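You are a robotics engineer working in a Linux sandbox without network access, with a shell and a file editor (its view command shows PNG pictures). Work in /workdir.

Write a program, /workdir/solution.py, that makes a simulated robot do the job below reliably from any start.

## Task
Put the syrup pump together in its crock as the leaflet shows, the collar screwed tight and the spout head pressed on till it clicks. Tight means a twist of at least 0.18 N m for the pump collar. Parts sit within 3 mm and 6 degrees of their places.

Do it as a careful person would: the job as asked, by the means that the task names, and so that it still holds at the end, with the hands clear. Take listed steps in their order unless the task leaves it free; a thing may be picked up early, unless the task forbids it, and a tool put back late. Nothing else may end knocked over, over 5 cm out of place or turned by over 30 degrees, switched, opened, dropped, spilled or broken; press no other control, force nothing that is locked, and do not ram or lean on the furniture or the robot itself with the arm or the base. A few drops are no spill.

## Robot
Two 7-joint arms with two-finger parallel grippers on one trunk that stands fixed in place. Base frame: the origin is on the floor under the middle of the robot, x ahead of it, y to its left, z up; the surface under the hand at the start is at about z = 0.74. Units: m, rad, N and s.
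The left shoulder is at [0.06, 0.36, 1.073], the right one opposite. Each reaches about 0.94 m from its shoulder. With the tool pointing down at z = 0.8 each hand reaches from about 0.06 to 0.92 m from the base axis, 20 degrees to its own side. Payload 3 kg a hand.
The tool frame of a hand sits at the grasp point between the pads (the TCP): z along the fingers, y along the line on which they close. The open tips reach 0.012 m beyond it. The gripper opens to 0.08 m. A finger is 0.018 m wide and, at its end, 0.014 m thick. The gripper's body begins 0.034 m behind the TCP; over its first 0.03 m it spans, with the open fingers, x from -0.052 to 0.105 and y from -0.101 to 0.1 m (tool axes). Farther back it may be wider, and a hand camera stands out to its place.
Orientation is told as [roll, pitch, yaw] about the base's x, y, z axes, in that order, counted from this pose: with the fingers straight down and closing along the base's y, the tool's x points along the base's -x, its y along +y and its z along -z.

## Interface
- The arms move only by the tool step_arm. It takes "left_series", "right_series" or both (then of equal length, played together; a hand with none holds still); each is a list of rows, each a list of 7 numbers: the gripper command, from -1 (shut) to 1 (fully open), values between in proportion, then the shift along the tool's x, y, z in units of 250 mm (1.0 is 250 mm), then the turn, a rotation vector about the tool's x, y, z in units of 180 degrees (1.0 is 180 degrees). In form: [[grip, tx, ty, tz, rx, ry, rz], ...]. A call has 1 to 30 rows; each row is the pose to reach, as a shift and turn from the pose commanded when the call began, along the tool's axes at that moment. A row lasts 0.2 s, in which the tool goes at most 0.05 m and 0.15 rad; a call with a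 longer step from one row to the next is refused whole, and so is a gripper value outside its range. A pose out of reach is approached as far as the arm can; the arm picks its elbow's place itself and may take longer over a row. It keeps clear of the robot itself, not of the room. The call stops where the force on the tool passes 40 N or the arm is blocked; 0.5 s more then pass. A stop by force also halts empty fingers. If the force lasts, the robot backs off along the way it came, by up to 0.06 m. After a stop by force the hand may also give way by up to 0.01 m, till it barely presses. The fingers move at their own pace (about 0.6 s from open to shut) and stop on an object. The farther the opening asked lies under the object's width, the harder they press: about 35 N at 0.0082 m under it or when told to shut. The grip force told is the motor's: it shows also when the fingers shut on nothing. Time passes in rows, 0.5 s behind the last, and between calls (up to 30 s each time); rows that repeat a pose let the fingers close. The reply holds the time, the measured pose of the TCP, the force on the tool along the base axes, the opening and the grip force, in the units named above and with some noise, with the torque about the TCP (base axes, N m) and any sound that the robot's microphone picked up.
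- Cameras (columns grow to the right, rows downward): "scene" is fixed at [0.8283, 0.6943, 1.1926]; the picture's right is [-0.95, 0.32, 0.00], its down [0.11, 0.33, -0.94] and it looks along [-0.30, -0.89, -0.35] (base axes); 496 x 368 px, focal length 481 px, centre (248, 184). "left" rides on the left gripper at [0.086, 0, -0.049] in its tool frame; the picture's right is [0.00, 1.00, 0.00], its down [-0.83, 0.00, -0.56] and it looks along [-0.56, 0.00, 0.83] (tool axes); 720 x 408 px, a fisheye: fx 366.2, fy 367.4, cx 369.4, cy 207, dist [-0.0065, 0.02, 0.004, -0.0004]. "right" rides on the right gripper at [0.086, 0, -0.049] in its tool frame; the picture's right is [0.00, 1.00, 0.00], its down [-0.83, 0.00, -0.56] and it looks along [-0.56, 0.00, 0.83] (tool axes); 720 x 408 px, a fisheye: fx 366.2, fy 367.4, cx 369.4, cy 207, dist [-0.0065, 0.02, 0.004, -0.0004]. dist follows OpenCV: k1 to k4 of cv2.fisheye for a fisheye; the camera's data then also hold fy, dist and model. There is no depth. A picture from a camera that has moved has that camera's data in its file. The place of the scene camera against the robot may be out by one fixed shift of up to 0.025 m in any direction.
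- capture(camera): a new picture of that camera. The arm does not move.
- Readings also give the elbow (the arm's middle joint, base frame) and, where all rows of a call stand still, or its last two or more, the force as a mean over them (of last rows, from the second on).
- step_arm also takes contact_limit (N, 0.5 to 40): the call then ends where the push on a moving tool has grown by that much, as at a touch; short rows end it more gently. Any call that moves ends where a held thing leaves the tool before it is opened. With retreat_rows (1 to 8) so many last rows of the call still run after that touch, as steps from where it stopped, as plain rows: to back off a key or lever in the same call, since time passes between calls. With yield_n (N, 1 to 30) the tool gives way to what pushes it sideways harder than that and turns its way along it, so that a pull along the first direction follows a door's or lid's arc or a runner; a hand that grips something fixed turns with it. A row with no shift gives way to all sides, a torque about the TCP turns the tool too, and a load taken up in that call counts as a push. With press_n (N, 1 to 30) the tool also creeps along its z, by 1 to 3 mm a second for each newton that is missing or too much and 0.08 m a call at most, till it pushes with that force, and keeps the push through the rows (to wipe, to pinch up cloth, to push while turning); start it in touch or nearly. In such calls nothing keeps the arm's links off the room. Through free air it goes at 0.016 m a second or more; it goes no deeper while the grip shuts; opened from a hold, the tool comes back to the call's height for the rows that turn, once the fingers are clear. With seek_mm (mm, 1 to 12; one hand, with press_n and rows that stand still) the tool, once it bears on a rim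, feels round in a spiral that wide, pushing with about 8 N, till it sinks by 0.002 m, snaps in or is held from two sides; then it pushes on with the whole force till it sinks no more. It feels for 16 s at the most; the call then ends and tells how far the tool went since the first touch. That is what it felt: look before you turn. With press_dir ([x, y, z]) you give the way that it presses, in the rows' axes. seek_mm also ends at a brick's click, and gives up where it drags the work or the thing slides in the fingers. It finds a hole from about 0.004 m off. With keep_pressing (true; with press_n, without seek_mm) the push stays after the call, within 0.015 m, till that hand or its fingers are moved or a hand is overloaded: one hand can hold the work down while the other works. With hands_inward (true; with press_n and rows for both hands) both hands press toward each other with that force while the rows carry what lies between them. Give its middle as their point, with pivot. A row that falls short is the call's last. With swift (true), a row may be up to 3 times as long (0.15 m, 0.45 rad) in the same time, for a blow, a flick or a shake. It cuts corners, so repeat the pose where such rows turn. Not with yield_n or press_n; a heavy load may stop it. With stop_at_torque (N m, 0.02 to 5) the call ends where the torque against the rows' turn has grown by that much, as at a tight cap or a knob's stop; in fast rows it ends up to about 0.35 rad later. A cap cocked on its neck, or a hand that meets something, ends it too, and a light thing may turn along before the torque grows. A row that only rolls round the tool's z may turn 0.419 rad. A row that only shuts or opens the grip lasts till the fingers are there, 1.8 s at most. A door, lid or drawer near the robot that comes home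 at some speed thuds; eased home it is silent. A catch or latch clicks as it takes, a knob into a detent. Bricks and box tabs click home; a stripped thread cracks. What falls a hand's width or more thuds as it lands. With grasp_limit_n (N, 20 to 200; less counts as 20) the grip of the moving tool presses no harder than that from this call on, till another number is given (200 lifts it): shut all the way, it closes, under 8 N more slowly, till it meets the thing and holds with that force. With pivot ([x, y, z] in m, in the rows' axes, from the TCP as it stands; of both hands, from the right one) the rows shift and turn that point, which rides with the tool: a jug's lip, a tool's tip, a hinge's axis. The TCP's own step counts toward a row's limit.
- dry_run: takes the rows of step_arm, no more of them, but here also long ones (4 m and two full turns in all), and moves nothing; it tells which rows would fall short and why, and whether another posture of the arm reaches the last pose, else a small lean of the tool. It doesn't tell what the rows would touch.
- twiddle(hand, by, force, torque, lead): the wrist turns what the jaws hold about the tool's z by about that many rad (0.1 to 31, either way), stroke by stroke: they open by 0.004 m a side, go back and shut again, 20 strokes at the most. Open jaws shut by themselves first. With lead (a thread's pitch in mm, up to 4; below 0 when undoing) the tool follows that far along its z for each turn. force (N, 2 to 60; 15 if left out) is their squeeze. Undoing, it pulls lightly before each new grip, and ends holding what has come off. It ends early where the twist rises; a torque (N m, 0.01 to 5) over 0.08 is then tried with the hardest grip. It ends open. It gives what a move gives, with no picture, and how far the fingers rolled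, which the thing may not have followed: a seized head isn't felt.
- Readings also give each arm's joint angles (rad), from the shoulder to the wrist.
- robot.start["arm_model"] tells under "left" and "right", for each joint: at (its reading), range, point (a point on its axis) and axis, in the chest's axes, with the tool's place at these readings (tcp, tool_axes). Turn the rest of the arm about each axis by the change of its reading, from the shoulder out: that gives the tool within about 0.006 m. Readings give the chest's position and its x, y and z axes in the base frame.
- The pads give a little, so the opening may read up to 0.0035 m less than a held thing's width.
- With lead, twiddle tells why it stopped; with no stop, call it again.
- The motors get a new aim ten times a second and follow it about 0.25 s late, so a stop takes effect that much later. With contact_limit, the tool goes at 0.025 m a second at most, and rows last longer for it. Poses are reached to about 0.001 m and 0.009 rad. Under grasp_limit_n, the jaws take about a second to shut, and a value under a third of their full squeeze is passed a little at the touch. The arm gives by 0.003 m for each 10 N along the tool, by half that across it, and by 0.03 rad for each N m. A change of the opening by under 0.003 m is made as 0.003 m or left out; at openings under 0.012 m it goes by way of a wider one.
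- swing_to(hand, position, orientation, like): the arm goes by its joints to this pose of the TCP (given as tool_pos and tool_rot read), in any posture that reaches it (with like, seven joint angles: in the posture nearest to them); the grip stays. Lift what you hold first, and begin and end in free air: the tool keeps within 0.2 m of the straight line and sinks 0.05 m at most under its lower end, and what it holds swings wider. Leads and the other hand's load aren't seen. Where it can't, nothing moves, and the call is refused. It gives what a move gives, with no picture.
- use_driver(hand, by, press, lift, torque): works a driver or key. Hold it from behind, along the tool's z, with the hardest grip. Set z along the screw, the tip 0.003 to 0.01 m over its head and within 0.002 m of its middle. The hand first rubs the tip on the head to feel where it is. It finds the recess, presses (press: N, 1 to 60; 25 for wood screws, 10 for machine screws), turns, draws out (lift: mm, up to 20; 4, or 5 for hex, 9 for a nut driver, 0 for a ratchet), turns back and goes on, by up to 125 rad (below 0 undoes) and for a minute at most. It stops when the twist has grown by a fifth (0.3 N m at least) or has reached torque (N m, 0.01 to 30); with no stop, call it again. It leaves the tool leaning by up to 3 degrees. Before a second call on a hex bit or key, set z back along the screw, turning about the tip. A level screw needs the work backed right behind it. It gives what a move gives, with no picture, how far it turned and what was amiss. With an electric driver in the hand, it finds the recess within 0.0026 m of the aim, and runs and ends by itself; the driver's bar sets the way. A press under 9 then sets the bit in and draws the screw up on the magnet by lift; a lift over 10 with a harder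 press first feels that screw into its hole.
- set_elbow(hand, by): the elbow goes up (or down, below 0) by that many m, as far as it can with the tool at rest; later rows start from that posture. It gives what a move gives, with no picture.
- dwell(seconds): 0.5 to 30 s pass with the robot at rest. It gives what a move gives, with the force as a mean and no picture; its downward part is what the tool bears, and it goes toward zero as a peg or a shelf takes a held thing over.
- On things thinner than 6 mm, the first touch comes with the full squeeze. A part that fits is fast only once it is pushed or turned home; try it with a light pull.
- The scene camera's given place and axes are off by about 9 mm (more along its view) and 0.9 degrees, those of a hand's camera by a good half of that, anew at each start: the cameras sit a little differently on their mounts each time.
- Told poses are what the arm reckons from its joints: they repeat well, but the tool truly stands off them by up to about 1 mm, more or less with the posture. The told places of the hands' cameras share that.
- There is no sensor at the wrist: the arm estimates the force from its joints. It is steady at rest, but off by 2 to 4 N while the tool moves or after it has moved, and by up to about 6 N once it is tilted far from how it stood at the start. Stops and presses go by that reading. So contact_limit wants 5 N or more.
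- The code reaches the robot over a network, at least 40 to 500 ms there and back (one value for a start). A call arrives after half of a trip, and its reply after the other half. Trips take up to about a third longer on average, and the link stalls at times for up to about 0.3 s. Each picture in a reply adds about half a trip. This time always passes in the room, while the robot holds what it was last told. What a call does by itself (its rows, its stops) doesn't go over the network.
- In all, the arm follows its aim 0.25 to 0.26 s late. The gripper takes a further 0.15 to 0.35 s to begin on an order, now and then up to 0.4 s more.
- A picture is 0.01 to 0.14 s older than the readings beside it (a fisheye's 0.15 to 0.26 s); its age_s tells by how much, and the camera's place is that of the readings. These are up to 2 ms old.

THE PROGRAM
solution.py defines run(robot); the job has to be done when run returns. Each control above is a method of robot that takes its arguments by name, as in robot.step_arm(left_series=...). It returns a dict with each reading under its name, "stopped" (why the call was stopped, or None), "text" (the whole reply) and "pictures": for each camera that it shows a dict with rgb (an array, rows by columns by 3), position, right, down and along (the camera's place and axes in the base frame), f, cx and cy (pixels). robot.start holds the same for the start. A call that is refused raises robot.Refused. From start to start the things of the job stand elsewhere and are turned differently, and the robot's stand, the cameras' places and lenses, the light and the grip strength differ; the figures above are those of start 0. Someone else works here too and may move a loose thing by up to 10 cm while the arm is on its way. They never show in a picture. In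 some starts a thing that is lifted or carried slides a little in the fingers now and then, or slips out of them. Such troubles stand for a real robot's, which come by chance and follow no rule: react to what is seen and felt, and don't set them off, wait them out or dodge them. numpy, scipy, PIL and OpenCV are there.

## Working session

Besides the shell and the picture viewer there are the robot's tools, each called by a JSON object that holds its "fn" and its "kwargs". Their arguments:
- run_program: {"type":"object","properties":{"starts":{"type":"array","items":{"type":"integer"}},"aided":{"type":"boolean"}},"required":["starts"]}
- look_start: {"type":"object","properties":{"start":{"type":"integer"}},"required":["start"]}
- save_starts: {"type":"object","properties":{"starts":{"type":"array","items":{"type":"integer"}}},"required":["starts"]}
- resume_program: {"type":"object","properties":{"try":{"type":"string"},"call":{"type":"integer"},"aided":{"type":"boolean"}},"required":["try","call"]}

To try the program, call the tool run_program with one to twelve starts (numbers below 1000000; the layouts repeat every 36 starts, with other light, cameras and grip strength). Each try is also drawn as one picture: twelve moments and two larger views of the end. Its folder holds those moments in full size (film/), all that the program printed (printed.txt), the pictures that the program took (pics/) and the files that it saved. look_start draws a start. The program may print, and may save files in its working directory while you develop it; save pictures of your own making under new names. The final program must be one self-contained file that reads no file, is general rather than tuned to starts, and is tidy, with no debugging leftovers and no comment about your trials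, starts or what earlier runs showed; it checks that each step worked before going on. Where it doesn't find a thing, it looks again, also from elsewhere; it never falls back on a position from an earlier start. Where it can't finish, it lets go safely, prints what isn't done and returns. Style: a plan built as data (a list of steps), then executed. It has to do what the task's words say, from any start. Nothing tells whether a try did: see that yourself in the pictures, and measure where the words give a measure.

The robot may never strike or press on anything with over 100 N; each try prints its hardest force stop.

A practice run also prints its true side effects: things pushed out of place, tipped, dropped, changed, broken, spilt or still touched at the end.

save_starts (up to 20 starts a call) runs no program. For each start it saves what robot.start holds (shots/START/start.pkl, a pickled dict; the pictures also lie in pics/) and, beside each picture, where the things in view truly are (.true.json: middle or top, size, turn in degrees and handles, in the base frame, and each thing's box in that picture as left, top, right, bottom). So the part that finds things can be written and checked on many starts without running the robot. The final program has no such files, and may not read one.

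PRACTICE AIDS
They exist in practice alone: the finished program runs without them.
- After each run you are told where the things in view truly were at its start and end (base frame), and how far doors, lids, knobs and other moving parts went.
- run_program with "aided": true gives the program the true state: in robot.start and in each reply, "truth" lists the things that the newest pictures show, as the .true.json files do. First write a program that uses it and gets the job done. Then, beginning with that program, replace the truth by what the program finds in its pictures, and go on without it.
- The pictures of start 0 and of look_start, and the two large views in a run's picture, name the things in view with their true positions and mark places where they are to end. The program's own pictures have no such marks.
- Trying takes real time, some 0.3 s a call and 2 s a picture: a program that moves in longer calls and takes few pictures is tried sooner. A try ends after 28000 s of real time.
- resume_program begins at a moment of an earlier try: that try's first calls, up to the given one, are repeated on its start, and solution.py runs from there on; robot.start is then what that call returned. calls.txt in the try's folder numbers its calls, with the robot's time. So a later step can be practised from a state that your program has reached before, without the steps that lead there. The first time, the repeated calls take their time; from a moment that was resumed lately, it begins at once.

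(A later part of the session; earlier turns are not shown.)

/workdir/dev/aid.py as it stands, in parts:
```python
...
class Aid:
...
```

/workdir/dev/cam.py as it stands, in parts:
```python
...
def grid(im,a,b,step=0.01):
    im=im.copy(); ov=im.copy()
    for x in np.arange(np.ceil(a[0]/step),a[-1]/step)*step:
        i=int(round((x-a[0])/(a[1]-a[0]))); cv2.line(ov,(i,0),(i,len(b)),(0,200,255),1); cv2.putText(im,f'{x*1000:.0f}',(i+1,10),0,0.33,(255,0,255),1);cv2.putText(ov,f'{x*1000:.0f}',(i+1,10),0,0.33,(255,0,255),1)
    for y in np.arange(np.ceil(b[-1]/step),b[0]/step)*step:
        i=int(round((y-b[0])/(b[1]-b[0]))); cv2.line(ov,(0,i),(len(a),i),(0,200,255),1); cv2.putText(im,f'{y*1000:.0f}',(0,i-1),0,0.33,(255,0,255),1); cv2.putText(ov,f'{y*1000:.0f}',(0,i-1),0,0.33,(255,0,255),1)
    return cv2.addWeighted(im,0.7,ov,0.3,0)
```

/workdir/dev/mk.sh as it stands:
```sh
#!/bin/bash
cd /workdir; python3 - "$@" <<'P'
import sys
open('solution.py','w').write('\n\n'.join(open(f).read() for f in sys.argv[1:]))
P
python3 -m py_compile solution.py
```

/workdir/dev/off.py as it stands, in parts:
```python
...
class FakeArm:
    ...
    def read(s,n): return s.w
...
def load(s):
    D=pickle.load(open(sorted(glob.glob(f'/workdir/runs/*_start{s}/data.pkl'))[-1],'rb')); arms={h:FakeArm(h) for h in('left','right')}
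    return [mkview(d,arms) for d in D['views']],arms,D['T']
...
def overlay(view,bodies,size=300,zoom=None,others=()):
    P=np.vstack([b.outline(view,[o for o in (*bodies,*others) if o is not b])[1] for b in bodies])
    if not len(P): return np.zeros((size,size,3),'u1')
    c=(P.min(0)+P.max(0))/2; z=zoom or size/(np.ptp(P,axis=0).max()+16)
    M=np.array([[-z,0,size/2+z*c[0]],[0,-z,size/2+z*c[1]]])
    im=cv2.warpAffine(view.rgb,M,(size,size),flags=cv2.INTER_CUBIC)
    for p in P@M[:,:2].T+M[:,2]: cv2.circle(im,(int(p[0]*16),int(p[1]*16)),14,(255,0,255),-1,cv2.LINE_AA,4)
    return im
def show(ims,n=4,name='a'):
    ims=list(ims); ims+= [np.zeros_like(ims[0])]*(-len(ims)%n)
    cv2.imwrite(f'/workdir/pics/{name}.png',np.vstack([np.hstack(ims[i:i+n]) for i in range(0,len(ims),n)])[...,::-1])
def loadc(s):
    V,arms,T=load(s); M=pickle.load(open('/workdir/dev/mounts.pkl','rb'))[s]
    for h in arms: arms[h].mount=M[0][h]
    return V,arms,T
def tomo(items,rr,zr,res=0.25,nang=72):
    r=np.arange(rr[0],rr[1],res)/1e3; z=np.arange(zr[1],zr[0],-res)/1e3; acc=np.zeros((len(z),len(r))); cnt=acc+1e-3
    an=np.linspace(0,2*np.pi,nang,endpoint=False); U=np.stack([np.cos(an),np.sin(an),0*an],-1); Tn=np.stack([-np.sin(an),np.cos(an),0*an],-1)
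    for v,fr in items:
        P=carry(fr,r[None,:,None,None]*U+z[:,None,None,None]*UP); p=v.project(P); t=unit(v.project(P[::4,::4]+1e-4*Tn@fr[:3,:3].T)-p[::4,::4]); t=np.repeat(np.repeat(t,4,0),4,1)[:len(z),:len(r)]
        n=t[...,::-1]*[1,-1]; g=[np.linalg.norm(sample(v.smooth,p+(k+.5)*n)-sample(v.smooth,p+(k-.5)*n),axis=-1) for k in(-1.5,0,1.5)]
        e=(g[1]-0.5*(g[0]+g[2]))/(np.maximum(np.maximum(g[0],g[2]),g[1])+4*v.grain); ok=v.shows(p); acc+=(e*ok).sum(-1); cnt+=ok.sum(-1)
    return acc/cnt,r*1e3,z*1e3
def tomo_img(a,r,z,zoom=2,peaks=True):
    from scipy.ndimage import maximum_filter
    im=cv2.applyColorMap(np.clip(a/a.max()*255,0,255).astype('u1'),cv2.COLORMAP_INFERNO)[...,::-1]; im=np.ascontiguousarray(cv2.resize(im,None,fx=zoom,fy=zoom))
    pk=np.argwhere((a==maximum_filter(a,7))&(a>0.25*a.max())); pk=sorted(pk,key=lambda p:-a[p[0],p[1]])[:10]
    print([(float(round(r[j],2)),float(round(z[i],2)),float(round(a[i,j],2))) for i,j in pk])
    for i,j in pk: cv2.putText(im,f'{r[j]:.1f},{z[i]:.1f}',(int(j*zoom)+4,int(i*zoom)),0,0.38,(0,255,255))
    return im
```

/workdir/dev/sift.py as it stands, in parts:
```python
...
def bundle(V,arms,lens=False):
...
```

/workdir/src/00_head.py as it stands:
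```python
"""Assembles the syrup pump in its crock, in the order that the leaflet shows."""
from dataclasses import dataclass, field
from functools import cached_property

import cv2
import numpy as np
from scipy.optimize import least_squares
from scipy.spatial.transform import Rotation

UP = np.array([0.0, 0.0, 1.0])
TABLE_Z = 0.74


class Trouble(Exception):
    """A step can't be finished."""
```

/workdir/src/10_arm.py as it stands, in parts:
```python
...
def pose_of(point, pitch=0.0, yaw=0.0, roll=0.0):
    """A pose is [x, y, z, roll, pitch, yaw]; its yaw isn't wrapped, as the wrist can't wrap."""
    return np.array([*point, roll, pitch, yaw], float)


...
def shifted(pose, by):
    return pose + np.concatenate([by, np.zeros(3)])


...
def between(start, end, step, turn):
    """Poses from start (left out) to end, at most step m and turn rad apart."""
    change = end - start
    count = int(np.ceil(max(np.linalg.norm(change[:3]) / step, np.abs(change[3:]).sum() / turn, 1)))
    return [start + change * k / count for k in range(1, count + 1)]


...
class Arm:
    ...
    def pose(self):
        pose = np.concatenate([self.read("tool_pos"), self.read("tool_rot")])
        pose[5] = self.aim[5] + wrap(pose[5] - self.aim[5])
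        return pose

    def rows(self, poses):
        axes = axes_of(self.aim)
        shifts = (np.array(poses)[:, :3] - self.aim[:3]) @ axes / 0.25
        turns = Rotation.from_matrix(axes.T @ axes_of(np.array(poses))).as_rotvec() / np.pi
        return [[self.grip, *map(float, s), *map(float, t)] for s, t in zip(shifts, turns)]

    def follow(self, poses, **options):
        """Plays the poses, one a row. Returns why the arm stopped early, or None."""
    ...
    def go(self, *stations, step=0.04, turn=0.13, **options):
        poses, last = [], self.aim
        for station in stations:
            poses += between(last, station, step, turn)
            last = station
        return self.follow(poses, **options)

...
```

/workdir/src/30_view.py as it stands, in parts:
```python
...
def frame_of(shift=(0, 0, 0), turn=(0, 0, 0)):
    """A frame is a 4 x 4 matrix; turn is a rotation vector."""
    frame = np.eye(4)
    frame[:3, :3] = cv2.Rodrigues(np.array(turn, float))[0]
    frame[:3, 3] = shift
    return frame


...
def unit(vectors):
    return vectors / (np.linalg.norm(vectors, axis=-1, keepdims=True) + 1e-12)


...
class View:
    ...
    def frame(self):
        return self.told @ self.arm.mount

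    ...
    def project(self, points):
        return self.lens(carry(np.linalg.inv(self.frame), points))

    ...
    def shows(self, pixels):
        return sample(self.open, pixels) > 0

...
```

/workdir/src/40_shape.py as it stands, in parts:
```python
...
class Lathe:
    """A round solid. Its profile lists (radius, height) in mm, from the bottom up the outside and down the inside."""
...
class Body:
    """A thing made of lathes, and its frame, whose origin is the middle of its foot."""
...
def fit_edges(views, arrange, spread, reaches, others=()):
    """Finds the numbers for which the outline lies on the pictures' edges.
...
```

{"fn": "run_program", "kwargs": {"starts": [21,29,11], "aided": true}}

```text
start 21: the program ran to its end; ended at 516 s after 264 calls; force stops 0; side effects: none; picture: runs/024_start21/film.png
truly, at the start (base frame, m): neck seal middle [0.308, 0.182, 0.759], turned -114.0 degrees; pump barrel middle [0.373, 0.385, 0.796], turned 112.0 degrees; valve ball middle [0.302, 0.037, 0.748], turned 74.0 degrees; pump spring middle [0.346, 0.038, 0.765], turned -100.0 degrees; pump plunger middle [0.6, 0.021, 0.779], turned 159.0 degrees; portion ring middle [0.607, -0.064, 0.747], turned 100.0 degrees; pump collar middle [0.544, -0.167, 0.752], turned -106.0 degrees; spout head middle [0.434, -0.166, 0.755], turned -99.0 degrees; drying block middle [0.52, 0.255, 0.765], turned -90.0 degrees; syrup crock middle [0.5, 0.05, 0.809], turned -90.0 degrees; syrup pump leaflet middle [0.793, 0.047, 0.873], turned -90.0 degrees; valve rest middle [0.321, 0.212, 0.75], turned -114.0 degrees; hopper seal middle [0.458, 0.566, 0.747], turned -90.0 degrees; teal muesli card middle [0.362, 0.565, 0.771], turned -90.0 degrees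; hopper lid middle [0.576, 0.608, 0.754], turned -90.0 degrees
truly, at the end (base frame, m): neck seal middle [0.308, 0.182, 0.759], turned -114.0 degrees; pump barrel middle [0.373, 0.385, 0.796], turned 112.0 degrees; valve ball middle [0.302, 0.037, 0.748], turned 74.0 degrees; pump spring middle [0.346, 0.038, 0.765], turned -100.0 degrees; pump plunger middle [0.6, 0.021, 0.779], turned 159.0 degrees; portion ring middle [0.607, -0.064, 0.747], turned 100.0 degrees; pump collar middle [0.544, -0.167, 0.752], turned -106.0 degrees; spout head middle [0.434, -0.166, 0.755], turned -99.0 degrees; syrup crock middle [0.5, 0.05, 0.809], turned -90.0 degrees
solution.py:160: RuntimeWarning: invalid value encountered in sqrt
  elbow = shoulder + ahead * way + np.sqrt(UPPER_ARM ** 2 - ahead ** 2) * above / np.linalg.norm(above)
neck seal 10; pump barrel 11; valve ball 10; pump spring 9; pump plunger 7; portion ring 5; pump collar 10; spout head 12;

start 29: the program ran to its end; ended at 422 s after 255 calls; force stops 1, the hardest at 51 N; side effects: none; picture: runs/024_start29/film.png
truly, at the start (base frame, m): neck seal middle [0.401, 0.15, 0.759], turned -100.0 degrees; pump barrel middle [0.322, 0.229, 0.796], turned 0.0 degrees; valve ball middle [0.459, -0.142, 0.748], turned 27.0 degrees; pump spring middle [0.588, 0.005, 0.765], turned -26.0 degrees; pump plunger middle [0.301, 0.04, 0.779], turned 129.0 degrees; portion ring middle [0.408, -0.27, 0.747], turned 124.0 degrees; pump collar middle [0.627, -0.178, 0.752], turned -24.0 degrees; spout head middle [0.355, -0.162, 0.755], turned 90.0 degrees; drying block middle [0.52, 0.155, 0.765], turned -90.0 degrees; valve rest middle [0.407, 0.181, 0.75], turned -100.0 degrees; syrup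 crock middle [0.5, -0.05, 0.809], turned -90.0 degrees; hopper seal middle [0.458, 0.466, 0.747], turned -90.0 degrees; hopper lid middle [0.576, 0.508, 0.754], turned -90.0 degrees; teal muesli card middle [0.362, 0.465, 0.771], turned -90.0 degrees; syrup pump leaflet middle [0.81, -0.024, 0.873], turned -84.0 degrees
truly, at the end (base frame, m): neck seal middle [0.401, 0.15, 0.759], turned -100.0 degrees; pump barrel middle [0.322, 0.229, 0.796], turned 0.0 degrees; valve ball middle [0.459, -0.142, 0.748], turned 27.0 degrees; pump spring middle [0.588, 0.005, 0.765], turned -26.0 degrees; pump plunger middle [0.301, 0.04, 0.779], turned 129.0 degrees; portion ring middle [0.408, -0.27, 0.747], turned 124.0 degrees; pump collar middle [0.627, -0.178, 0.752], turned -24.0 degrees; spout head middle [0.355, -0.162, 0.755], turned 90.0 degrees
neck seal 8; solution.py:160: RuntimeWarning: invalid value encountered in sqrt
  elbow = shoulder + ahead * way + np.sqrt(UPPER_ARM ** 2 - ahead ** 2) * above / np.linalg.norm(above)
pump barrel 11; valve ball 4; pump spring 5; pump plunger 11; portion ring 11; pump collar 9; spout head 11;

start 11: the program ran to its end; ended at 573 s after 298 calls; force stops 0; side effects: none; picture: runs/024_start11/film.png
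truly, at the start (base frame, m): neck seal middle [0.552, 0.03, 0.759], turned -120.0 degrees; pump barrel middle [0.744, 0.281, 0.796], turned -80.0 degrees; valve ball middle [0.493, 0.186, 0.748], turned -55.0 degrees; pump spring middle [0.579, 0.251, 0.765], turned 97.0 degrees; pump plunger middle [0.547, -0.06, 0.779], turned -84.0 degrees; portion ring middle [0.452, 0.065, 0.747], turned -145.0 degrees; pump collar middle [0.465, -0.169, 0.752], turned 163.0 degrees; spout head middle [0.53, -0.338, 0.755], turned 81.0 degrees; syrup crock middle [0.65, -0.1, 0.809], turned -90.0 degrees; valve rest middle [0.568, 0.058, 0.75], turned -120.0 degrees; drying block middle [0.67, 0.105, 0.765], turned -90.0 degrees; syrup pump leaflet middle [0.924, -0.182, 0.873], turned -80.0 degrees; teal muesli card middle [0.512, 0.415, 0.771], turned -90.0 degrees; orange granola card middle [0.468, 0.415, 0.771], turned -90.0 degrees; card holder middle [0.49, 0.415, 0.751], turned -90.0 degrees; hopper seal middle [0.608, 0.416, 0.747], turned -90.0 degrees
truly, at the end (base frame, m): neck seal middle [0.552, 0.03, 0.759], turned -120.0 degrees; pump barrel middle [0.744, 0.281, 0.796], turned -80.0 degrees; valve ball middle [0.493, 0.186, 0.748], turned -55.0 degrees; pump spring middle [0.579, 0.251, 0.765], turned 97.0 degrees; pump plunger middle [0.547, -0.06, 0.779], turned -84.0 degrees; portion ring middle [0.452, 0.065, 0.747], turned -145.0 degrees; pump collar middle [0.465, -0.169, 0.752], turned 163.0 degrees; spout head middle [0.53, -0.338, 0.755], turned 81.0 degrees; syrup crock middle [0.65, -0.1, 0.809], turned -90.0 degrees
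neck seal 9; pump barrel 11; valve ball 12; pump spring 11; pump plunger 9; portion ring 12; pump collar 11; spout head 12;
```

```bash
cd /workdir && grep -n -i -B2 -A2 'stop' runs/024_start29/calls.txt | head -20; python - <<'E'
exec(open('/workdir/dev/sift.py').read().split("if __name__")[0])
out=pickle.load(open('/workdir/dev/mounts.pkl','rb'))
for s in (21,29,11):
    V,arms,T=load(s); print(s,end=' '); x=bundle(V[:26],arms); out[s]=({h:a.mount for h,a in arms.items()},x[18:].reshape(-1,3)*.0004)
    if s==29:
        for i,v in enumerate(V[26:]):
            el=v.p[4]+0.973
            if min(abs(el-e) for e in (.85,1.3,.45))>0.015 or abs(v.p[3])>0.015: print(i,v.tag,v.arm.side,v.p)
pickle.dump(out,open('/workdir/dev/mounts.pkl','wb'))
E
```

```text
21 9645 med 0.8 mm [ 3.5 -5.3 -0.6  1.9 -3.   5.8] deg [-0.28  0.01 -0.25 -0.15  0.15  0.06] sd [0.16 0.3  0.45] view 0.55
29 9258 med 0.67 mm [ 3.1 -1.7  8.  -3.6  0.9 -5.8] deg [ 0.06 -0.29 -0.06 -0.92 -0.08 -0.38] sd [0.17 0.3  0.45] view 0.57
7 neck seal left [ 0.3709  0.0854  1.0294  0.016  -0.511   0.773 ]
8 pump barrel left [ 0.3883  0.2361  1.0922  0.     -0.145  -3.3312]
9 pump barrel left [ 0.3793  0.2525  1.0929 -0.019  -0.131  -1.932 ]
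10 pump barrel left [ 0.3624  0.2468  1.0933 -0.012  -0.105  -0.532 ]
11 pump barrel left [ 0.3655  0.2288  1.0935  0.018  -0.11    0.866 ]
12 pump barrel left [0.3888 0.2577 1.091  0.016  0.342  0.871 ]
13 pump barrel left [ 0.3939  0.2275  1.0899 -0.009   0.349  -0.534 ]
14 pump barrel left [ 0.3664  0.218   1.0915 -0.024   0.326  -1.943 ]
15 pump barrel left [ 0.3522  0.2439  1.092   0.003   0.304  -3.3312]
16 pump barrel left [ 0.4535  0.2238  1.0968 -0.002  -0.545  -3.3352]
17 pump barrel left [ 0.4031  0.3151  1.098  -0.026  -0.529  -1.922 ]
18 pump barrel left [ 0.3063  0.2803  1.1049 -0.012  -0.504  -0.527 ]
23 pump spring left [ 0.5843 -0.0529  1.0428  0.002  -0.147  -3.4622]
24 pump spring left [ 0.5779 -0.0351  1.0426 -0.021  -0.131  -2.062 ]
25 pump spring left [ 0.5881 -0.0317  1.0403  0.021   0.344   0.747 ]
26 pump spring left [ 0.5899 -0.0388  1.1899  0.014   0.349   0.386 ]
27 pump spring left [ 0.4678 -0.0871  1.1032 -0.148   0.192   0.181 ]
28 pump plunger left [ 0.6173 -0.1058  1.2297 -0.431   0.171  -6.5222]
29 pump plunger left [ 0.6056 -0.1157  1.2022 -0.431   0.173  -0.241 ]
30 pump plunger left [ 0.6055 -0.1153  1.2028 -0.432   0.17   -0.239 ]
31 pump plunger left [ 0.6062 -0.1145  1.2033 -0.432   0.17   -0.239 ]
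32 pump plunger left [ 0.6187 -0.1025  1.2333 -0.432   0.166  -0.237 ]
33 pump plunger left [ 0.6175 -0.1109  1.2114 -0.432   0.168  -0.237 ]
34 pump plunger left [ 0.6159 -0.105   1.22   -0.427   0.169  -0.232 ]
35 pump plunger left [ 0.6143 -0.1013  1.2251 -0.427   0.169  -6.5152]
36 pump plunger left [ 0.5054 -0.1176  1.1478 -0.29    0.108   0.019 ]
37 pump plunger left [ 0.6036 -0.084   1.269  -0.213   0.134   0.133 ]
38 pump plunger left [ 0.604  -0.0834  1.2694 -0.211   0.136   0.131 ]
47 portion ring right [ 0.3361 -0.2752  1.0511 -0.005  -0.447  -0.063 ]
48 portion ring right [ 0.3978 -0.3596  1.046   0.089  -0.512   1.293 ]
49 portion ring right [ 0.491  -0.3122  1.0398  0.033  -0.595   2.717 ]
50 pump collar right [ 0.6078 -0.2297  1.2446 -0.007  -0.225  -0.145 ]
56 pump collar right [ 0.6637 -0.184   1.0974  0.058  -0.113   2.786 ]
57 pump collar right [ 0.6631 -0.1844  1.0978  0.057  -0.111  -3.4962]
58 pump collar right [ 0.708  -0.1949  1.1917  0.056  -0.115   2.786 ]
59 spout head right [ 0.7002 -0.2034  1.291  -0.009  -0.054  -3.8102]
60 spout head right [ 0.7057 -0.2081  1.1906  0.     -0.051   2.473 ]
61 spout head right [ 0.706  -0.2075  1.1891 -0.004  -0.052   2.475 ]
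62 spout head right [ 0.7041 -0.2073  1.1902 -0.003  -0.051   2.475 ]
63 spout head right [ 0.6981 -0.2036  1.2929 -0.003  -0.051   2.475 ]
64 spout head right [ 0.6717 -0.1843  1.2088 -0.011  -0.08    2.47  ]
65 spout head right [ 0.671  -0.1853  1.2097 -0.01   -0.08    2.47  ]
66 spout head right [ 0.6713 -0.1854  1.2104 -0.01   -0.077  -3.8152]
67 spout head right [ 0.6967 -0.2043  1.2951 -0.004  -0.054   2.477 ]
68 spout head right [ 0.7091 -0.2148  1.2624 -0.007  -0.044   2.476 ]
69 spout head right [ 0.7033 -0.2113  1.2704 -0.007  -0.045   2.477 ]
11 9041 med 0.68 mm [-1.2 -1.4  8.   1.   2.5 -2.5] deg [ 0.    0.13  0.21 -0.28  0.71 -0.17] sd [0.16 0.31 0.45] view 0.38
```

```bash
cd /workdir && awk '/capture/{n++; if(n>=31&&n<=36) print n,$0}' runs/024_start29/calls.txt; sed -n 76,88p runs/024_start29/calls.txt; python - <<'E'
import pickle,numpy as np
np.set_printoptions(precision=3,suppress=True,linewidth=200)
D=pickle.load(open('/workdir/runs/024_start29/data.pkl','rb'))
for i in list(range(28,37))+[48,49,50,51,52,53,54]+list(range(70,77)): v=D['views'][i]; print(i+1,v['tag'],v['hand'],v['pose'],v['q'])
S=pickle.load(open('/workdir/shots/29/start.pkl','rb'))
for j in S['arm_model']['left']['joints'] if 'joints' in S['arm_model']['left'] else [S['arm_model']['left']]: print(j)
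E
```

```text
31 71 114.5 s capture
32 74 120.5 s capture
33 77 127.8 s capture
34 81 137.5 s capture
35 85 148.4 s capture
36 87 152.9 s capture
76 127.7 s step_arm
77 127.8 s capture
78 132.4 s step_arm
79 136.6 s step_arm
80 137.4 s step_arm
81 137.5 s capture
82 142.1 s step_arm
83 146.7 s step_arm
84 148.3 s step_arm
85 148.4 s capture
86 152.8 s step_arm
87 152.9 s capture
88 157.4 s step_arm
29 neck seal left [ 0.388  0.156  0.843 -0.003 -0.118 -0.352] [-1.532, -0.065, 2.145, 2.834, 0.173, 0.157, 0.096]
30 neck seal left [ 0.394  0.138  0.843  0.002 -0.124  1.047] [-1.794, -0.098, 2.414, 2.71, -0.159, 0.375, 1.817]
31 neck seal left [ 0.422  0.142  0.841  0.     0.328 -0.354] [-0.654, 0.546, 1.129, 2.396, -0.559, 0.935, 0.578]
32 neck seal left [ 0.396  0.127  0.841  0.     0.326 -1.756] [-0.674, 0.602, 1.307, 2.501, -1.096, 1.037, -0.264]
33 neck seal left [ 0.482  0.149  0.848  0.    -0.525 -3.15 ] [-0.85, 1.381, 1.421, 2.039, -0.988, 1.583, -2.037]
34 neck seal left [ 0.371  0.085  1.029  0.016 -0.511  0.773] [-1.906, 0.312, 2.831, 2.519, -0.672, 1.126, 2.082]
35 pump barrel left [ 0.388  0.236  1.092  0.    -0.145 -3.331] [-1.272, 1.445, 2.157, 2.416, -0.897, 1.913, -2.033]
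36 pump barrel left [ 0.379  0.253  1.093 -0.019 -0.131 -1.932] [-1.681, 1.222, 2.231, 2.573, -0.721, 1.529, -0.915]
37 pump barrel left [ 0.362  0.247  1.093 -0.012 -0.105 -0.532] [-2.1, 0.984, 2.55, 2.721, -0.515, 1.243, 0.276]
49 valve ball right [ 0.469 -0.222  0.84  -0.002 -0.523  1.703] [-0.086, 0.178, 0.309, 2.564, 0.965, 0.581, -2.353]
50 pump spring left [ 0.584 -0.053  1.043  0.002 -0.147 -3.462] [-0.209, 1.152, 1.546, 1.368, -1.044, 1.726, -2.285]
51 pump spring left [ 0.578 -0.035  1.043 -0.021 -0.131 -2.062] [-0.41, 0.958, 1.452, 1.635, -0.841, 1.374, -0.937]
52 pump spring left [ 0.588 -0.032  1.04   0.021  0.344  0.747] [-0.269, 0.712, 1.086, 1.555, -0.29, 1.281, 1.553]
53 pump spring left [ 0.59  -0.039  1.19   0.014  0.349  0.386] [0.222, 0.632, 0.586, 0.932, -0.024, 1.831, 1.122]
54 pump spring left [ 0.468 -0.087  1.103 -0.148  0.192  0.181] [0.157, 0.178, 0.651, 1.815, 0.145, 1.169, 0.939]
55 pump plunger left [ 0.617 -0.106  1.23  -0.431  0.171 -6.522] [0.372, 0.867, 0.62, 0.476, -0.007, 1.806, 0.579]
71 portion ring right [ 0.41  -0.247  0.831  0.002  0.33   1.457] [-1.105, -1.0, 1.785, 2.632, 1.044, 0.895, -1.712]
72 portion ring right [ 0.431 -0.27   0.832  0.002  0.33   0.054] [-1.417, -1.21, 1.705, 2.449, 1.215, 1.464, -0.677]
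73 portion ring right [ 0.413 -0.292  0.832 -0.001  0.326 -1.345] [-1.386, -1.41, 1.635, 2.688, 1.689, 1.698, 0.415]
74 portion ring right [ 0.336 -0.275  1.051 -0.005 -0.447 -0.063] [-0.515, -1.723, 0.941, 3.032, 1.11, 1.367, -0.358]
75 portion ring right [ 0.398 -0.36   1.046  0.089 -0.512  1.293] [-0.305, -0.599, 0.056, 2.733, 0.593, 1.171, -1.859]
76 portion ring right [ 0.491 -0.312  1.04   0.033 -0.595  2.717] [0.005, 0.037, 0.005, 2.077, 0.208, 1.59, -2.773]
77 pump collar right [ 0.608 -0.23   1.245 -0.007 -0.225 -0.145] [-0.112, -0.131, 0.349, 1.824, -0.049, 1.234, 0.396]
{'at': [0.09809, -0.08587, 0.11606, 2.10365, 0.01012, 1.1226, 0.20857], 'range': [[-2.86234, 2.86234], [-1.72788, 1.72788], [-2.86234, 2.86234], [0.10472, 3.03687], [-2.86234, 2.86234], [-0.57596, 3.12414], [-3.64774, 2.07694]], 'point': [[0.06, 0.36, 0.0], [0.06, 0.36, 0.0], [0.033, 0.3627, 0.3148], [0.1134, 0.3451, 0.3219], [0.4867, 0.265, 0.2301], [0.4867, 0.265, 0.2301], [0.5729, 0.2468, 0.1231]], 'axis': [[0.0, 0.0, -1.0], [0.0979, 0.9952, 0.0], [0.0853, -0.0084, -0.9963], [0.2121, 0.9772, 0.0099], [-0.8819, 0.187, 0.4328], [0.2079, 0.9782, 0.0008], [-0.0008, -0.0007, 1.0]], 'slides': [False, False, False, False, False, False, False], 'tcp': [0.573, 0.2469, 0.0231], 'tool_axes': [[-1.0, 0.0008, -0.0008], [0.0008, 1.0, 0.0007], [0.0008, 0.0007, -1.0]]}
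```

```bash
cd /workdir && cat > dev/e8.py <<'E'
def run(robot):
    A=Aid(robot); a=A.arms['left']; a.aim[5]=-3.15; a.aim=a.pose()
    old=A.link.call
    def call(c,**k):
        t=A.link.readings['clock']; r=old(c,**k)
        print(c,'dt %.1f'%(r.get('clock',t)-t),a.pose(),r.get('left_joint angles'),r.get('left_elbow'),'|',r.get('stopped'),'|',[l for l in r['text'].split('\n') if not l.startswith(('left','right','clock','chest','stopped'))],[k for k in r if not k.startswith(('left','right','clock','chest','stopped','text','pictures','truth'))]); return r
    A.link.call=call
    up=shifted(a.aim,[0,0,0.2]); g=pose_of([0.371,0.085,1.05],-0.523,1.05)
    a.go(up); call('dry_run',left_series=a.rows(between(a.aim,g,0.04,0.13)[:30]))
    a.go(g); print('aim',a.aim)
    a.follow([a.aim]*3)
    call('set_elbow',hand='left',by=0.3)
    a.follow([a.aim]*3)
    call('swing_to',hand='left',position=[0.38,0.5,1.12],orientation=[0,0,0],like=[-0.4,-0.5,0,2.5,0,1.2,-0.4])
    a.aim=pose_of([0.38,0.5,1.12]); a.follow([a.aim]*3)
    a.go(pose_of([0.95,0.5,1.12])); print('aim',a.aim)
    a.follow([a.aim]*3)
    a.follow([shifted(a.aim,[-0.04*k,0,0]) for k in range(1,9)]); print('aim',a.aim)
E
dev/mk.sh src/00_head.py src/10_arm.py src/20_space.py dev/aid.py dev/e8.py
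```

```text
(no output)
```

{"fn": "resume_program", "kwargs": {"try": "runs/024_start29", "call": 77}}

```text
start 29: the program ran to its end; ended at 156 s after 13 calls; force stops 0; side effects: none; picture: runs/025_start29/film.png
truly, at the start (base frame, m): neck seal middle [0.401, 0.15, 0.759], turned -100.0 degrees; pump barrel middle [0.322, 0.229, 0.796], turned 0.0 degrees; valve ball middle [0.459, -0.142, 0.748], turned 27.0 degrees; pump spring middle [0.588, 0.005, 0.765], turned -26.0 degrees; pump plunger middle [0.301, 0.04, 0.779], turned 129.0 degrees; portion ring middle [0.408, -0.27, 0.747], turned 124.0 degrees; pump collar middle [0.627, -0.178, 0.752], turned -24.0 degrees; spout head middle [0.355, -0.162, 0.755], turned 90.0 degrees; drying block middle [0.52, 0.155, 0.765], turned -90.0 degrees; valve rest middle [0.407, 0.181, 0.75], turned -100.0 degrees; syrup crock middle [0.5, -0.05, 0.809], turned -90.0 degrees; hopper seal middle [0.458, 0.466, 0.747], turned -90.0 degrees; hopper lid middle [0.576, 0.508, 0.754], turned -90.0 degrees; teal muesli card middle [0.362, 0.465, 0.771], turned -90.0 degrees; syrup pump leaflet middle [0.81, -0.024, 0.873], turned -84.0 degrees
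truly, at the end (base frame, m): neck seal middle [0.401, 0.15, 0.759], turned -100.0 degrees; pump barrel middle [0.322, 0.229, 0.796], turned 0.0 degrees; valve ball middle [0.459, -0.142, 0.748], turned 27.0 degrees; pump spring middle [0.588, 0.005, 0.765], turned -26.0 degrees; pump plunger middle [0.301, 0.04, 0.779], turned 129.0 degrees; portion ring middle [0.408, -0.27, 0.747], turned 124.0 degrees; pump collar middle [0.627, -0.178, 0.752], turned -24.0 degrees; spout head middle [0.355, -0.162, 0.755], turned 90.0 degrees; wheel housing middle [0.458, 0.558, 0.77], turned -90.0 degrees; clear hopper middle [0.572, 0.635, 0.792], turned -90.0 degrees; teal muesli card middle [0.362, 0.465, 0.771], turned -90.0 degrees; hopper seal middle [0.458, 0.466, 0.747], turned -90.0 degrees; hopper lid middle [0.576, 0.508, 0.754], turned -90.0 degrees; orange granola card middle [0.318, 0.465, 0.771], turned -90.0 degrees; dispenser chute middle [0.458, 0.65, 0.758], turned -90.0 degrees; card holder middle [0.34, 0.465, 0.751], turned -90.0 degrees
step_arm dt 1.8 [ 0.4822  0.1501  1.0483  0.     -0.52   -3.1502] [-0.878, 1.211, 1.754, 1.918, -0.7, 1.847, -1.991] [0.3079, 0.5321, 1.198] | None | [] []
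dry_run dt 0.0 [ 0.4822  0.1501  1.0483  0.     -0.52   -3.1502] None None | None | [] []
step_arm dt 4.7 [ 0.4145  0.1109  1.0483 -0.004  -0.52   -0.602 ] [-1.864, 0.642, 2.375, 2.768, -0.92, 0.478, 0.654] [0.0742, 0.512, 1.3619] | None | [] []
step_arm dt 3.0 [ 0.3782  0.0887  1.0508  0.005  -0.518   0.808 ] [-1.939, 0.332, 2.857, 2.484, -0.656, 1.176, 2.07] [0.0722, 0.3936, 1.398] | None | [] []
aim [ 0.371  0.085  1.05   0.    -0.523  1.05 ]
step_arm dt 1.2 [ 0.3782  0.0889  1.051   0.005  -0.518   0.808 ] [-1.937, 0.333, 2.857, 2.484, -0.658, 1.176, 2.07] [0.0722, 0.395, 1.3982] | None | [] []
set_elbow dt 0.9 [ 0.3782  0.0889  1.051   0.005  -0.518   0.808 ] [-1.937, 0.333, 2.857, 2.484, -0.658, 1.176, 2.07] [0.0722, 0.395, 1.3982] | None | [] []
step_arm dt 1.2 [ 0.3782  0.0889  1.051   0.005  -0.518   0.808 ] [-1.937, 0.333, 2.857, 2.484, -0.658, 1.176, 2.07] [0.0722, 0.395, 1.3982] | None | [] []
swing_to dt 5.4 [ 0.3802  0.5001  1.1198 -0.003   0.     -0.002 ] [-0.415, -0.66, 0.002, 2.559, 0.003, 1.243, -0.417] [-0.0569, 0.3081, 1.3731] | None | [] []
step_arm dt 1.1 [ 0.3802  0.4999  1.1198 -0.002   0.      0.    ] [-0.415, -0.66, 0.002, 2.559, 0.003, 1.243, -0.415] [-0.0569, 0.3081, 1.3731] | None | [] []
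step_arm dt 3.4 [ 0.8079  0.4997  1.1199 -0.002   0.      0.    ] [-0.209, 0.974, 0.087, 0.435, -0.072, 1.735, -0.171] [0.3622, 0.417, 1.183] | None | [] []
aim [0.95 0.5  1.12 0.   0.   0.  ]
step_arm dt 1.2 [ 0.8078  0.4998  1.12   -0.002   0.      0.    ] [-0.209, 0.97, 0.087, 0.44, -0.072, 1.733, -0.171] [0.362, 0.417, 1.184] | None | [] []
step_arm dt 3.6 [ 0.4887  0.4993  1.1195 -0.002   0.      0.    ] [-0.349, -0.326, 0.031, 2.293, 0.012, 1.176, -0.325] [0.0391, 0.35, 1.399] | None | [] []
aim [0.63 0.5  1.12 0.   0.   0.  ]
```

```bash
cd /workdir && head -6 runs/025*/printed.txt | cut -c1-900
```

```text
step_arm dt 1.8 [ 0.4822  0.1501  1.0483  0.     -0.52   -3.1502] [-0.878, 1.211, 1.754, 1.918, -0.7, 1.847, -1.991] [0.3079, 0.5321, 1.198] | None | [] []
dry_run dt 0.0 [ 0.4822  0.1501  1.0483  0.     -0.52   -3.1502] None None | None | [] []
step_arm dt 4.7 [ 0.4145  0.1109  1.0483 -0.004  -0.52   -0.602 ] [-1.864, 0.642, 2.375, 2.768, -0.92, 0.478, 0.654] [0.0742, 0.512, 1.3619] | None | [] []
step_arm dt 3.0 [ 0.3782  0.0887  1.0508  0.005  -0.518   0.808 ] [-1.939, 0.332, 2.857, 2.484, -0.656, 1.176, 2.07] [0.0722, 0.3936, 1.398] | None | [] []
aim [ 0.371  0.085  1.05   0.    -0.523  1.05 ]
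step_arm dt 1.2 [ 0.3782  0.0889  1.051   0.005  -0.518   0.808 ] [-1.937, 0.333, 2.857, 2.484, -0.658, 1.176, 2.07] [0.0722, 0.395, 1.3982] | None | [] []
```

```bash
cd /workdir && cat > dev/t3.py <<'E'
exec(open('/workdir/dev/off.py').read())
SH={'neck seal':(Lathe((16.5,16),(20.5,16),(20.5,22),(16.5,22),(16.5,16)),(10,24),(10,28)),
'pump barrel':(Lathe((0,10),(16,10),(16,108),(22.5,108),(22.5,112),(13.5,112),(13.5,60),(0,60),faint=(1,6)),(0,26),(-4,118)),
'valve ball':(Lathe(*[(8*np.sin(a),8-8*np.cos(a)) for a in np.linspace(0,np.pi,13)],faint=range(13)),(0,12),(-3,20)),
'pump spring':(Lathe((0,0),(12,0),(12,50),(0,50)),(4,16),(-4,56)),
'pump plunger':(Lathe((0,0),(12.5,0),(12.5,11),(6,11),(6,66),(4.5,67),(4.5,79),(0,79)),(0,16),(-4,84)),
'portion ring':(Lathe((7,0),(13,0),(13,15),(7,15),(7,0)),(3,16),(-4,20)),
'pump collar':(Lathe((0,0),(27.5,0),(27.5,24),(7,24),(7,20),(0,20)),(3,31),(-4,30)),
'spout head':(Lathe((0,0),(15,0),(15,25),(18,26),(15,31),(0,31)),(8,22),(-4,36))}
D=[loadc(s) for s in(21,11)]; ims=[]; crops=[]
for n,(sh,rr,zr) in SH.items():
    items=[]
    for V,arms,T in D:
        t=T[n]; P=np.array([*t['centre'][:2],0.7392])
        if n=='spout head': d=np.radians(t['yaw']-90); P=P-0.028*np.array([np.cos(d),np.sin(d),0])
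        vs=[v for v in V if v.tag==n]; b0=Body((sh,),frame_of(P))
        b,s_=fit_edges(vs,lambda x:b0.at(frame_of([x[0],x[1],0])@b0.frame),np.array([.003,.003]),(5,4,3,3)); print(n,((b.foot-P)*1e3).round(1),round(s_,2),end=' ')
        items+=[(v,b.frame) for v in vs]
    crops+=[overlay(v,[b],250) for v in(vs[1],vs[5],vs[-1])]
    im=tomo_img(*tomo(items,rr,zr,res=0.25,nang=36),zoom=2); ims.append(np.pad(im,((0,980-len(im)),(0,50),(0,0))))
show([np.hstack(ims)],1); show(crops,6,'b')
E
time python dev/t3.py
```

```text
neck seal [ 0.1 -0.2  0. ] 0.43 neck seal [-0.1  0.2  0. ] 0.51 [(15.5, 19.75, 0.21), (20.25, 21.75, 0.17), (16.25, 21.5, 0.11), (20.5, 17.5, 0.08), (15.75, 26.25, 0.06)]
pump barrel [ 1.5 -1.1  0. ] 0.6 pump barrel [-0.3  0.1  0. ] 0.53 [(14.5, 112.5, 0.28), (21.5, 112.25, 0.23), (13.25, 110.75, 0.21), (15.5, 18.5, 0.12), (21.25, 107.75, 0.11), (0.0, 77.25, 0.1), (16.25, 27.25, 0.09), (21.0, 117.5, 0.09), (7.75, 49.25, 0.09), (8.0, 48.25, 0.09)]
valve ball [ 0.5 -1.1  0. ] 1.0 valve ball [0.1 0.1 0. ] 0.63 [(8.0, 10.25, 0.31), (3.0, 12.5, 0.14), (6.0, -2.75, 0.09)]
pump spring [ 1.5 -0.8  0. ] 0.72 pump spring [ 0.5 -0.5  0. ] 0.65 [(12.0, 16.75, 0.18), (10.75, -3.0, 0.18), (12.5, 21.75, 0.17), (12.5, 20.5, 0.16), (12.5, 8.75, 0.16), (12.25, 26.0, 0.16), (12.75, 10.75, 0.15), (12.5, 3.25, 0.15), (12.25, 49.25, 0.15), (12.5, 28.5, 0.14)]
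pump plunger [ 1.1 -1.4  0. ] 0.66 pump plunger [-0.3 -0.5  0. ] 0.44 [(12.5, 14.5, 0.23), (5.75, 14.75, 0.17), (13.0, 3.25, 0.16), (3.0, 79.5, 0.15), (13.25, 9.25, 0.15), (0.0, 62.25, 0.15), (13.25, 6.5, 0.15), (4.0, 78.25, 0.14), (12.5, 19.5, 0.13), (3.25, 81.25, 0.13)]
portion ring [-0.5  1.1  0. ] 0.5 portion ring [-0.3  0.9  0. ] 0.86 [(14.25, 9.75, 0.34), (12.75, -0.5, 0.3), (4.25, 9.75, 0.26), (12.75, 18.0, 0.24), (3.75, 12.25, 0.23), (6.75, -1.5, 0.16), (6.75, -3.5, 0.15), (7.0, 17.75, 0.14), (6.5, 20.0, 0.14)]
pump collar [-1.   0.3  0. ] 0.32 pump collar [-0.4  0.8  0. ] 0.48 [(6.5, 23.5, 0.1), (27.5, 23.25, 0.08), (27.5, 26.0, 0.05), (6.25, 26.5, 0.04), (4.5, 22.25, 0.04), (26.75, -0.75, 0.04), (27.75, 0.5, 0.03), (3.5, 27.5, 0.03)]
spout head [0.2 0.3 0. ] 0.24 spout head [0.7 0.2 0. ] 0.44 [(18.0, 26.75, 0.08), (14.75, 30.75, 0.06), (16.0, 1.0, 0.04), (16.25, 8.5, 0.03)]
real	0m22.933s
user	0m21.222s
sys	0m1.588s
```

View /workdir/pics/a.png

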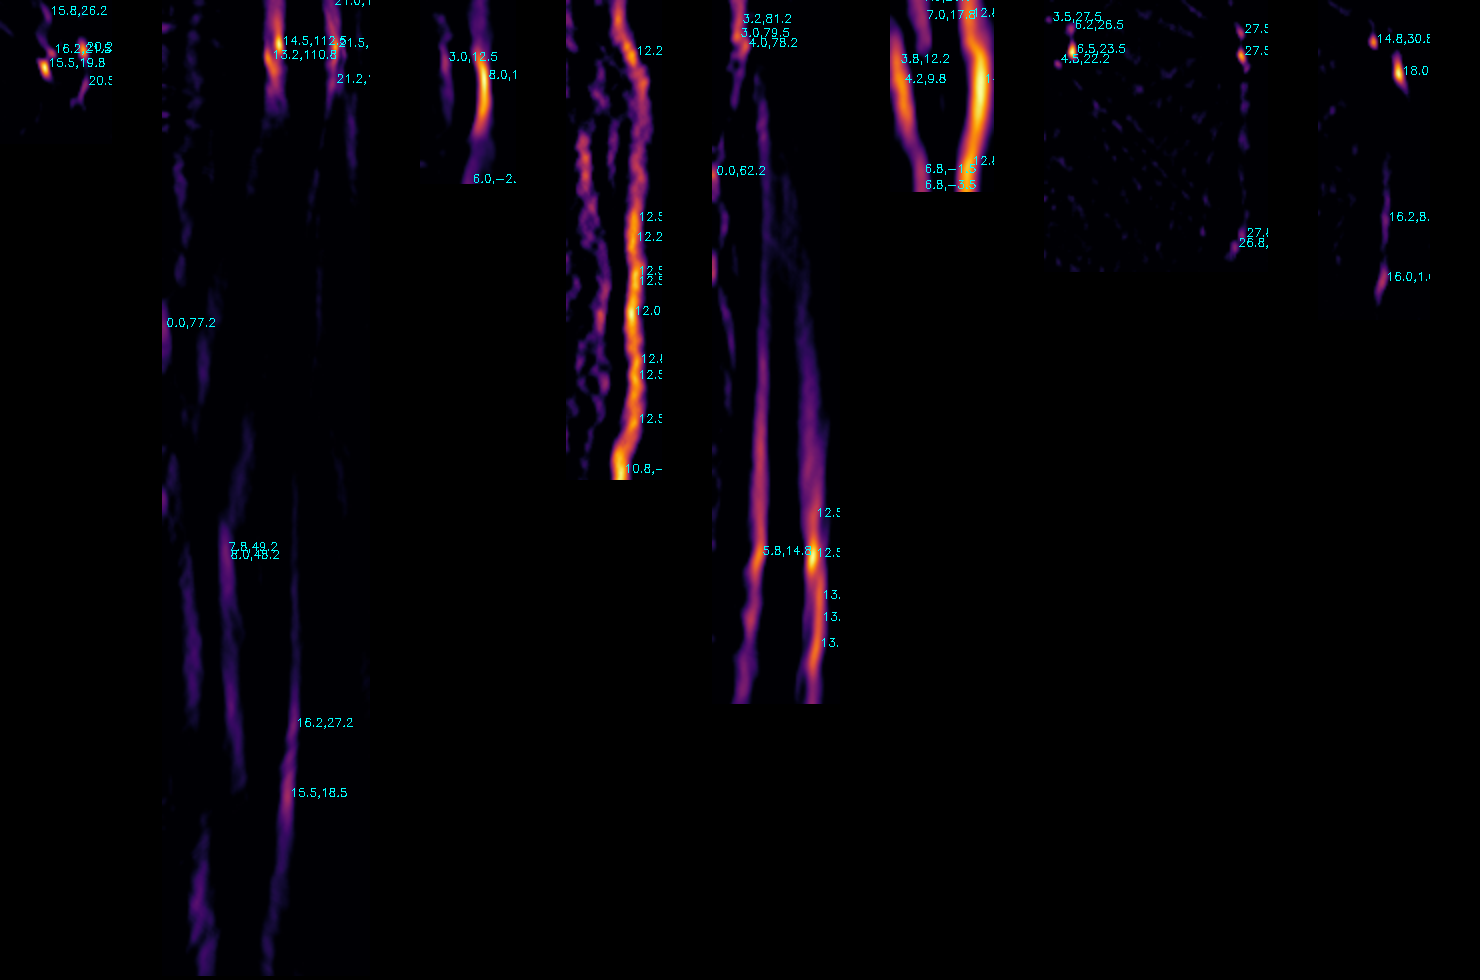

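View /workdir/pics/b.png

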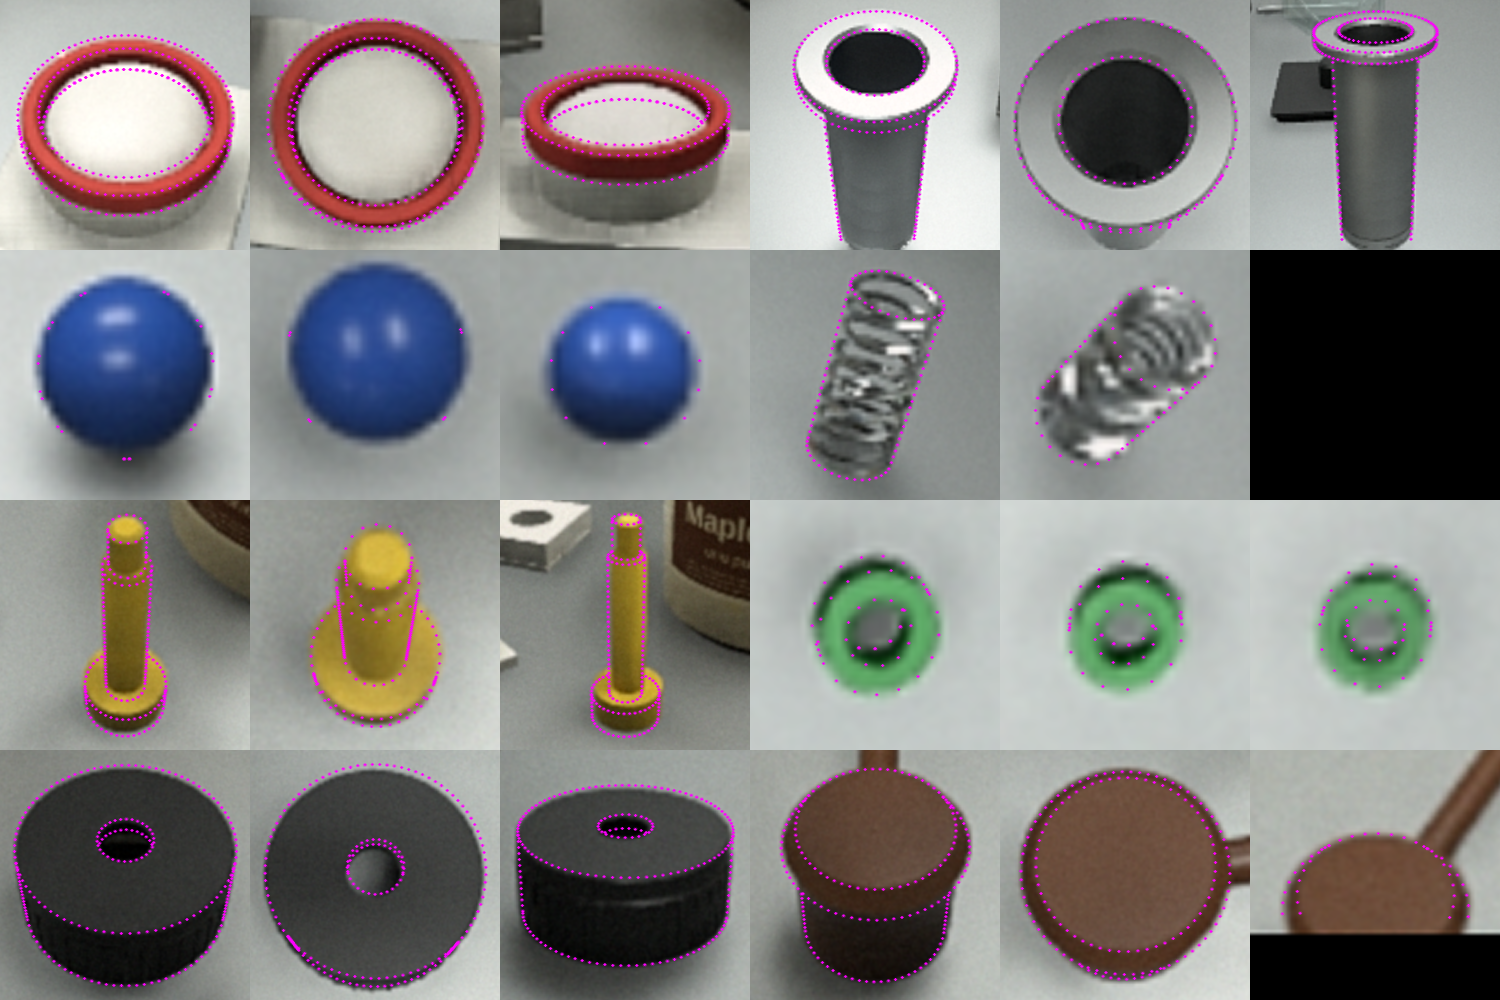

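```bash
cd /workdir && cat > dev/t4.py <<'E'
exec(open('/workdir/dev/off.py').read())
sys.path.insert(0,'/workdir/dev'); from cam import grid
D=[loadc(s) for s in(21,11,29)]
def side(v,P,u,ur,vr,res=0.000125):
    a=np.arange(ur[0],ur[1],res); b=np.arange(vr[1],vr[0],-res)
    m=v.project(P+a[None,:,None]*u+b[:,None,None]*UP).astype('f4'); im=cv2.remap(v.rgb,m,None,cv2.INTER_CUBIC); im=(255*(im/255)**0.7).astype('u1'); return grid(im,a,b)
ims=[]
for n,ur,vr in(('pump barrel',(-.026,.026),(-.006,.118)),('pump plunger',(-.016,.016),(-.006,.118)),('pump spring',(-.016,.016),(-.006,.118)),('spout head',(-.02,.08),(-.006,.118))):
    best=None
    for V,arms,T in D:
        t=T[n]; P=np.array([*t['centre'][:2],0.7395]); d=np.radians(t['yaw']-90); dd=np.array([np.cos(d),np.sin(d),0])
        if n=='spout head': P=P-0.028*dd
        for v in V:
            e=v.frame[:3,3]-P
            if v.tag!=n or np.linalg.norm(e)>0.3 or not v.shows(v.project(P[None]))[0]: continue
            u=unit(np.cross(UP,e)); sc=e[2]/np.hypot(*e[:2])
            if n=='spout head': sc+=3*(1-abs(u@dd)); u=dd
            if best is None or sc<best[0]: best=(sc,v,P,u)
    ims.append(side(*best[1:],ur,vr))
show([np.hstack(ims)],1)
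E
python dev/t4.py
```

```text
(no output)
```

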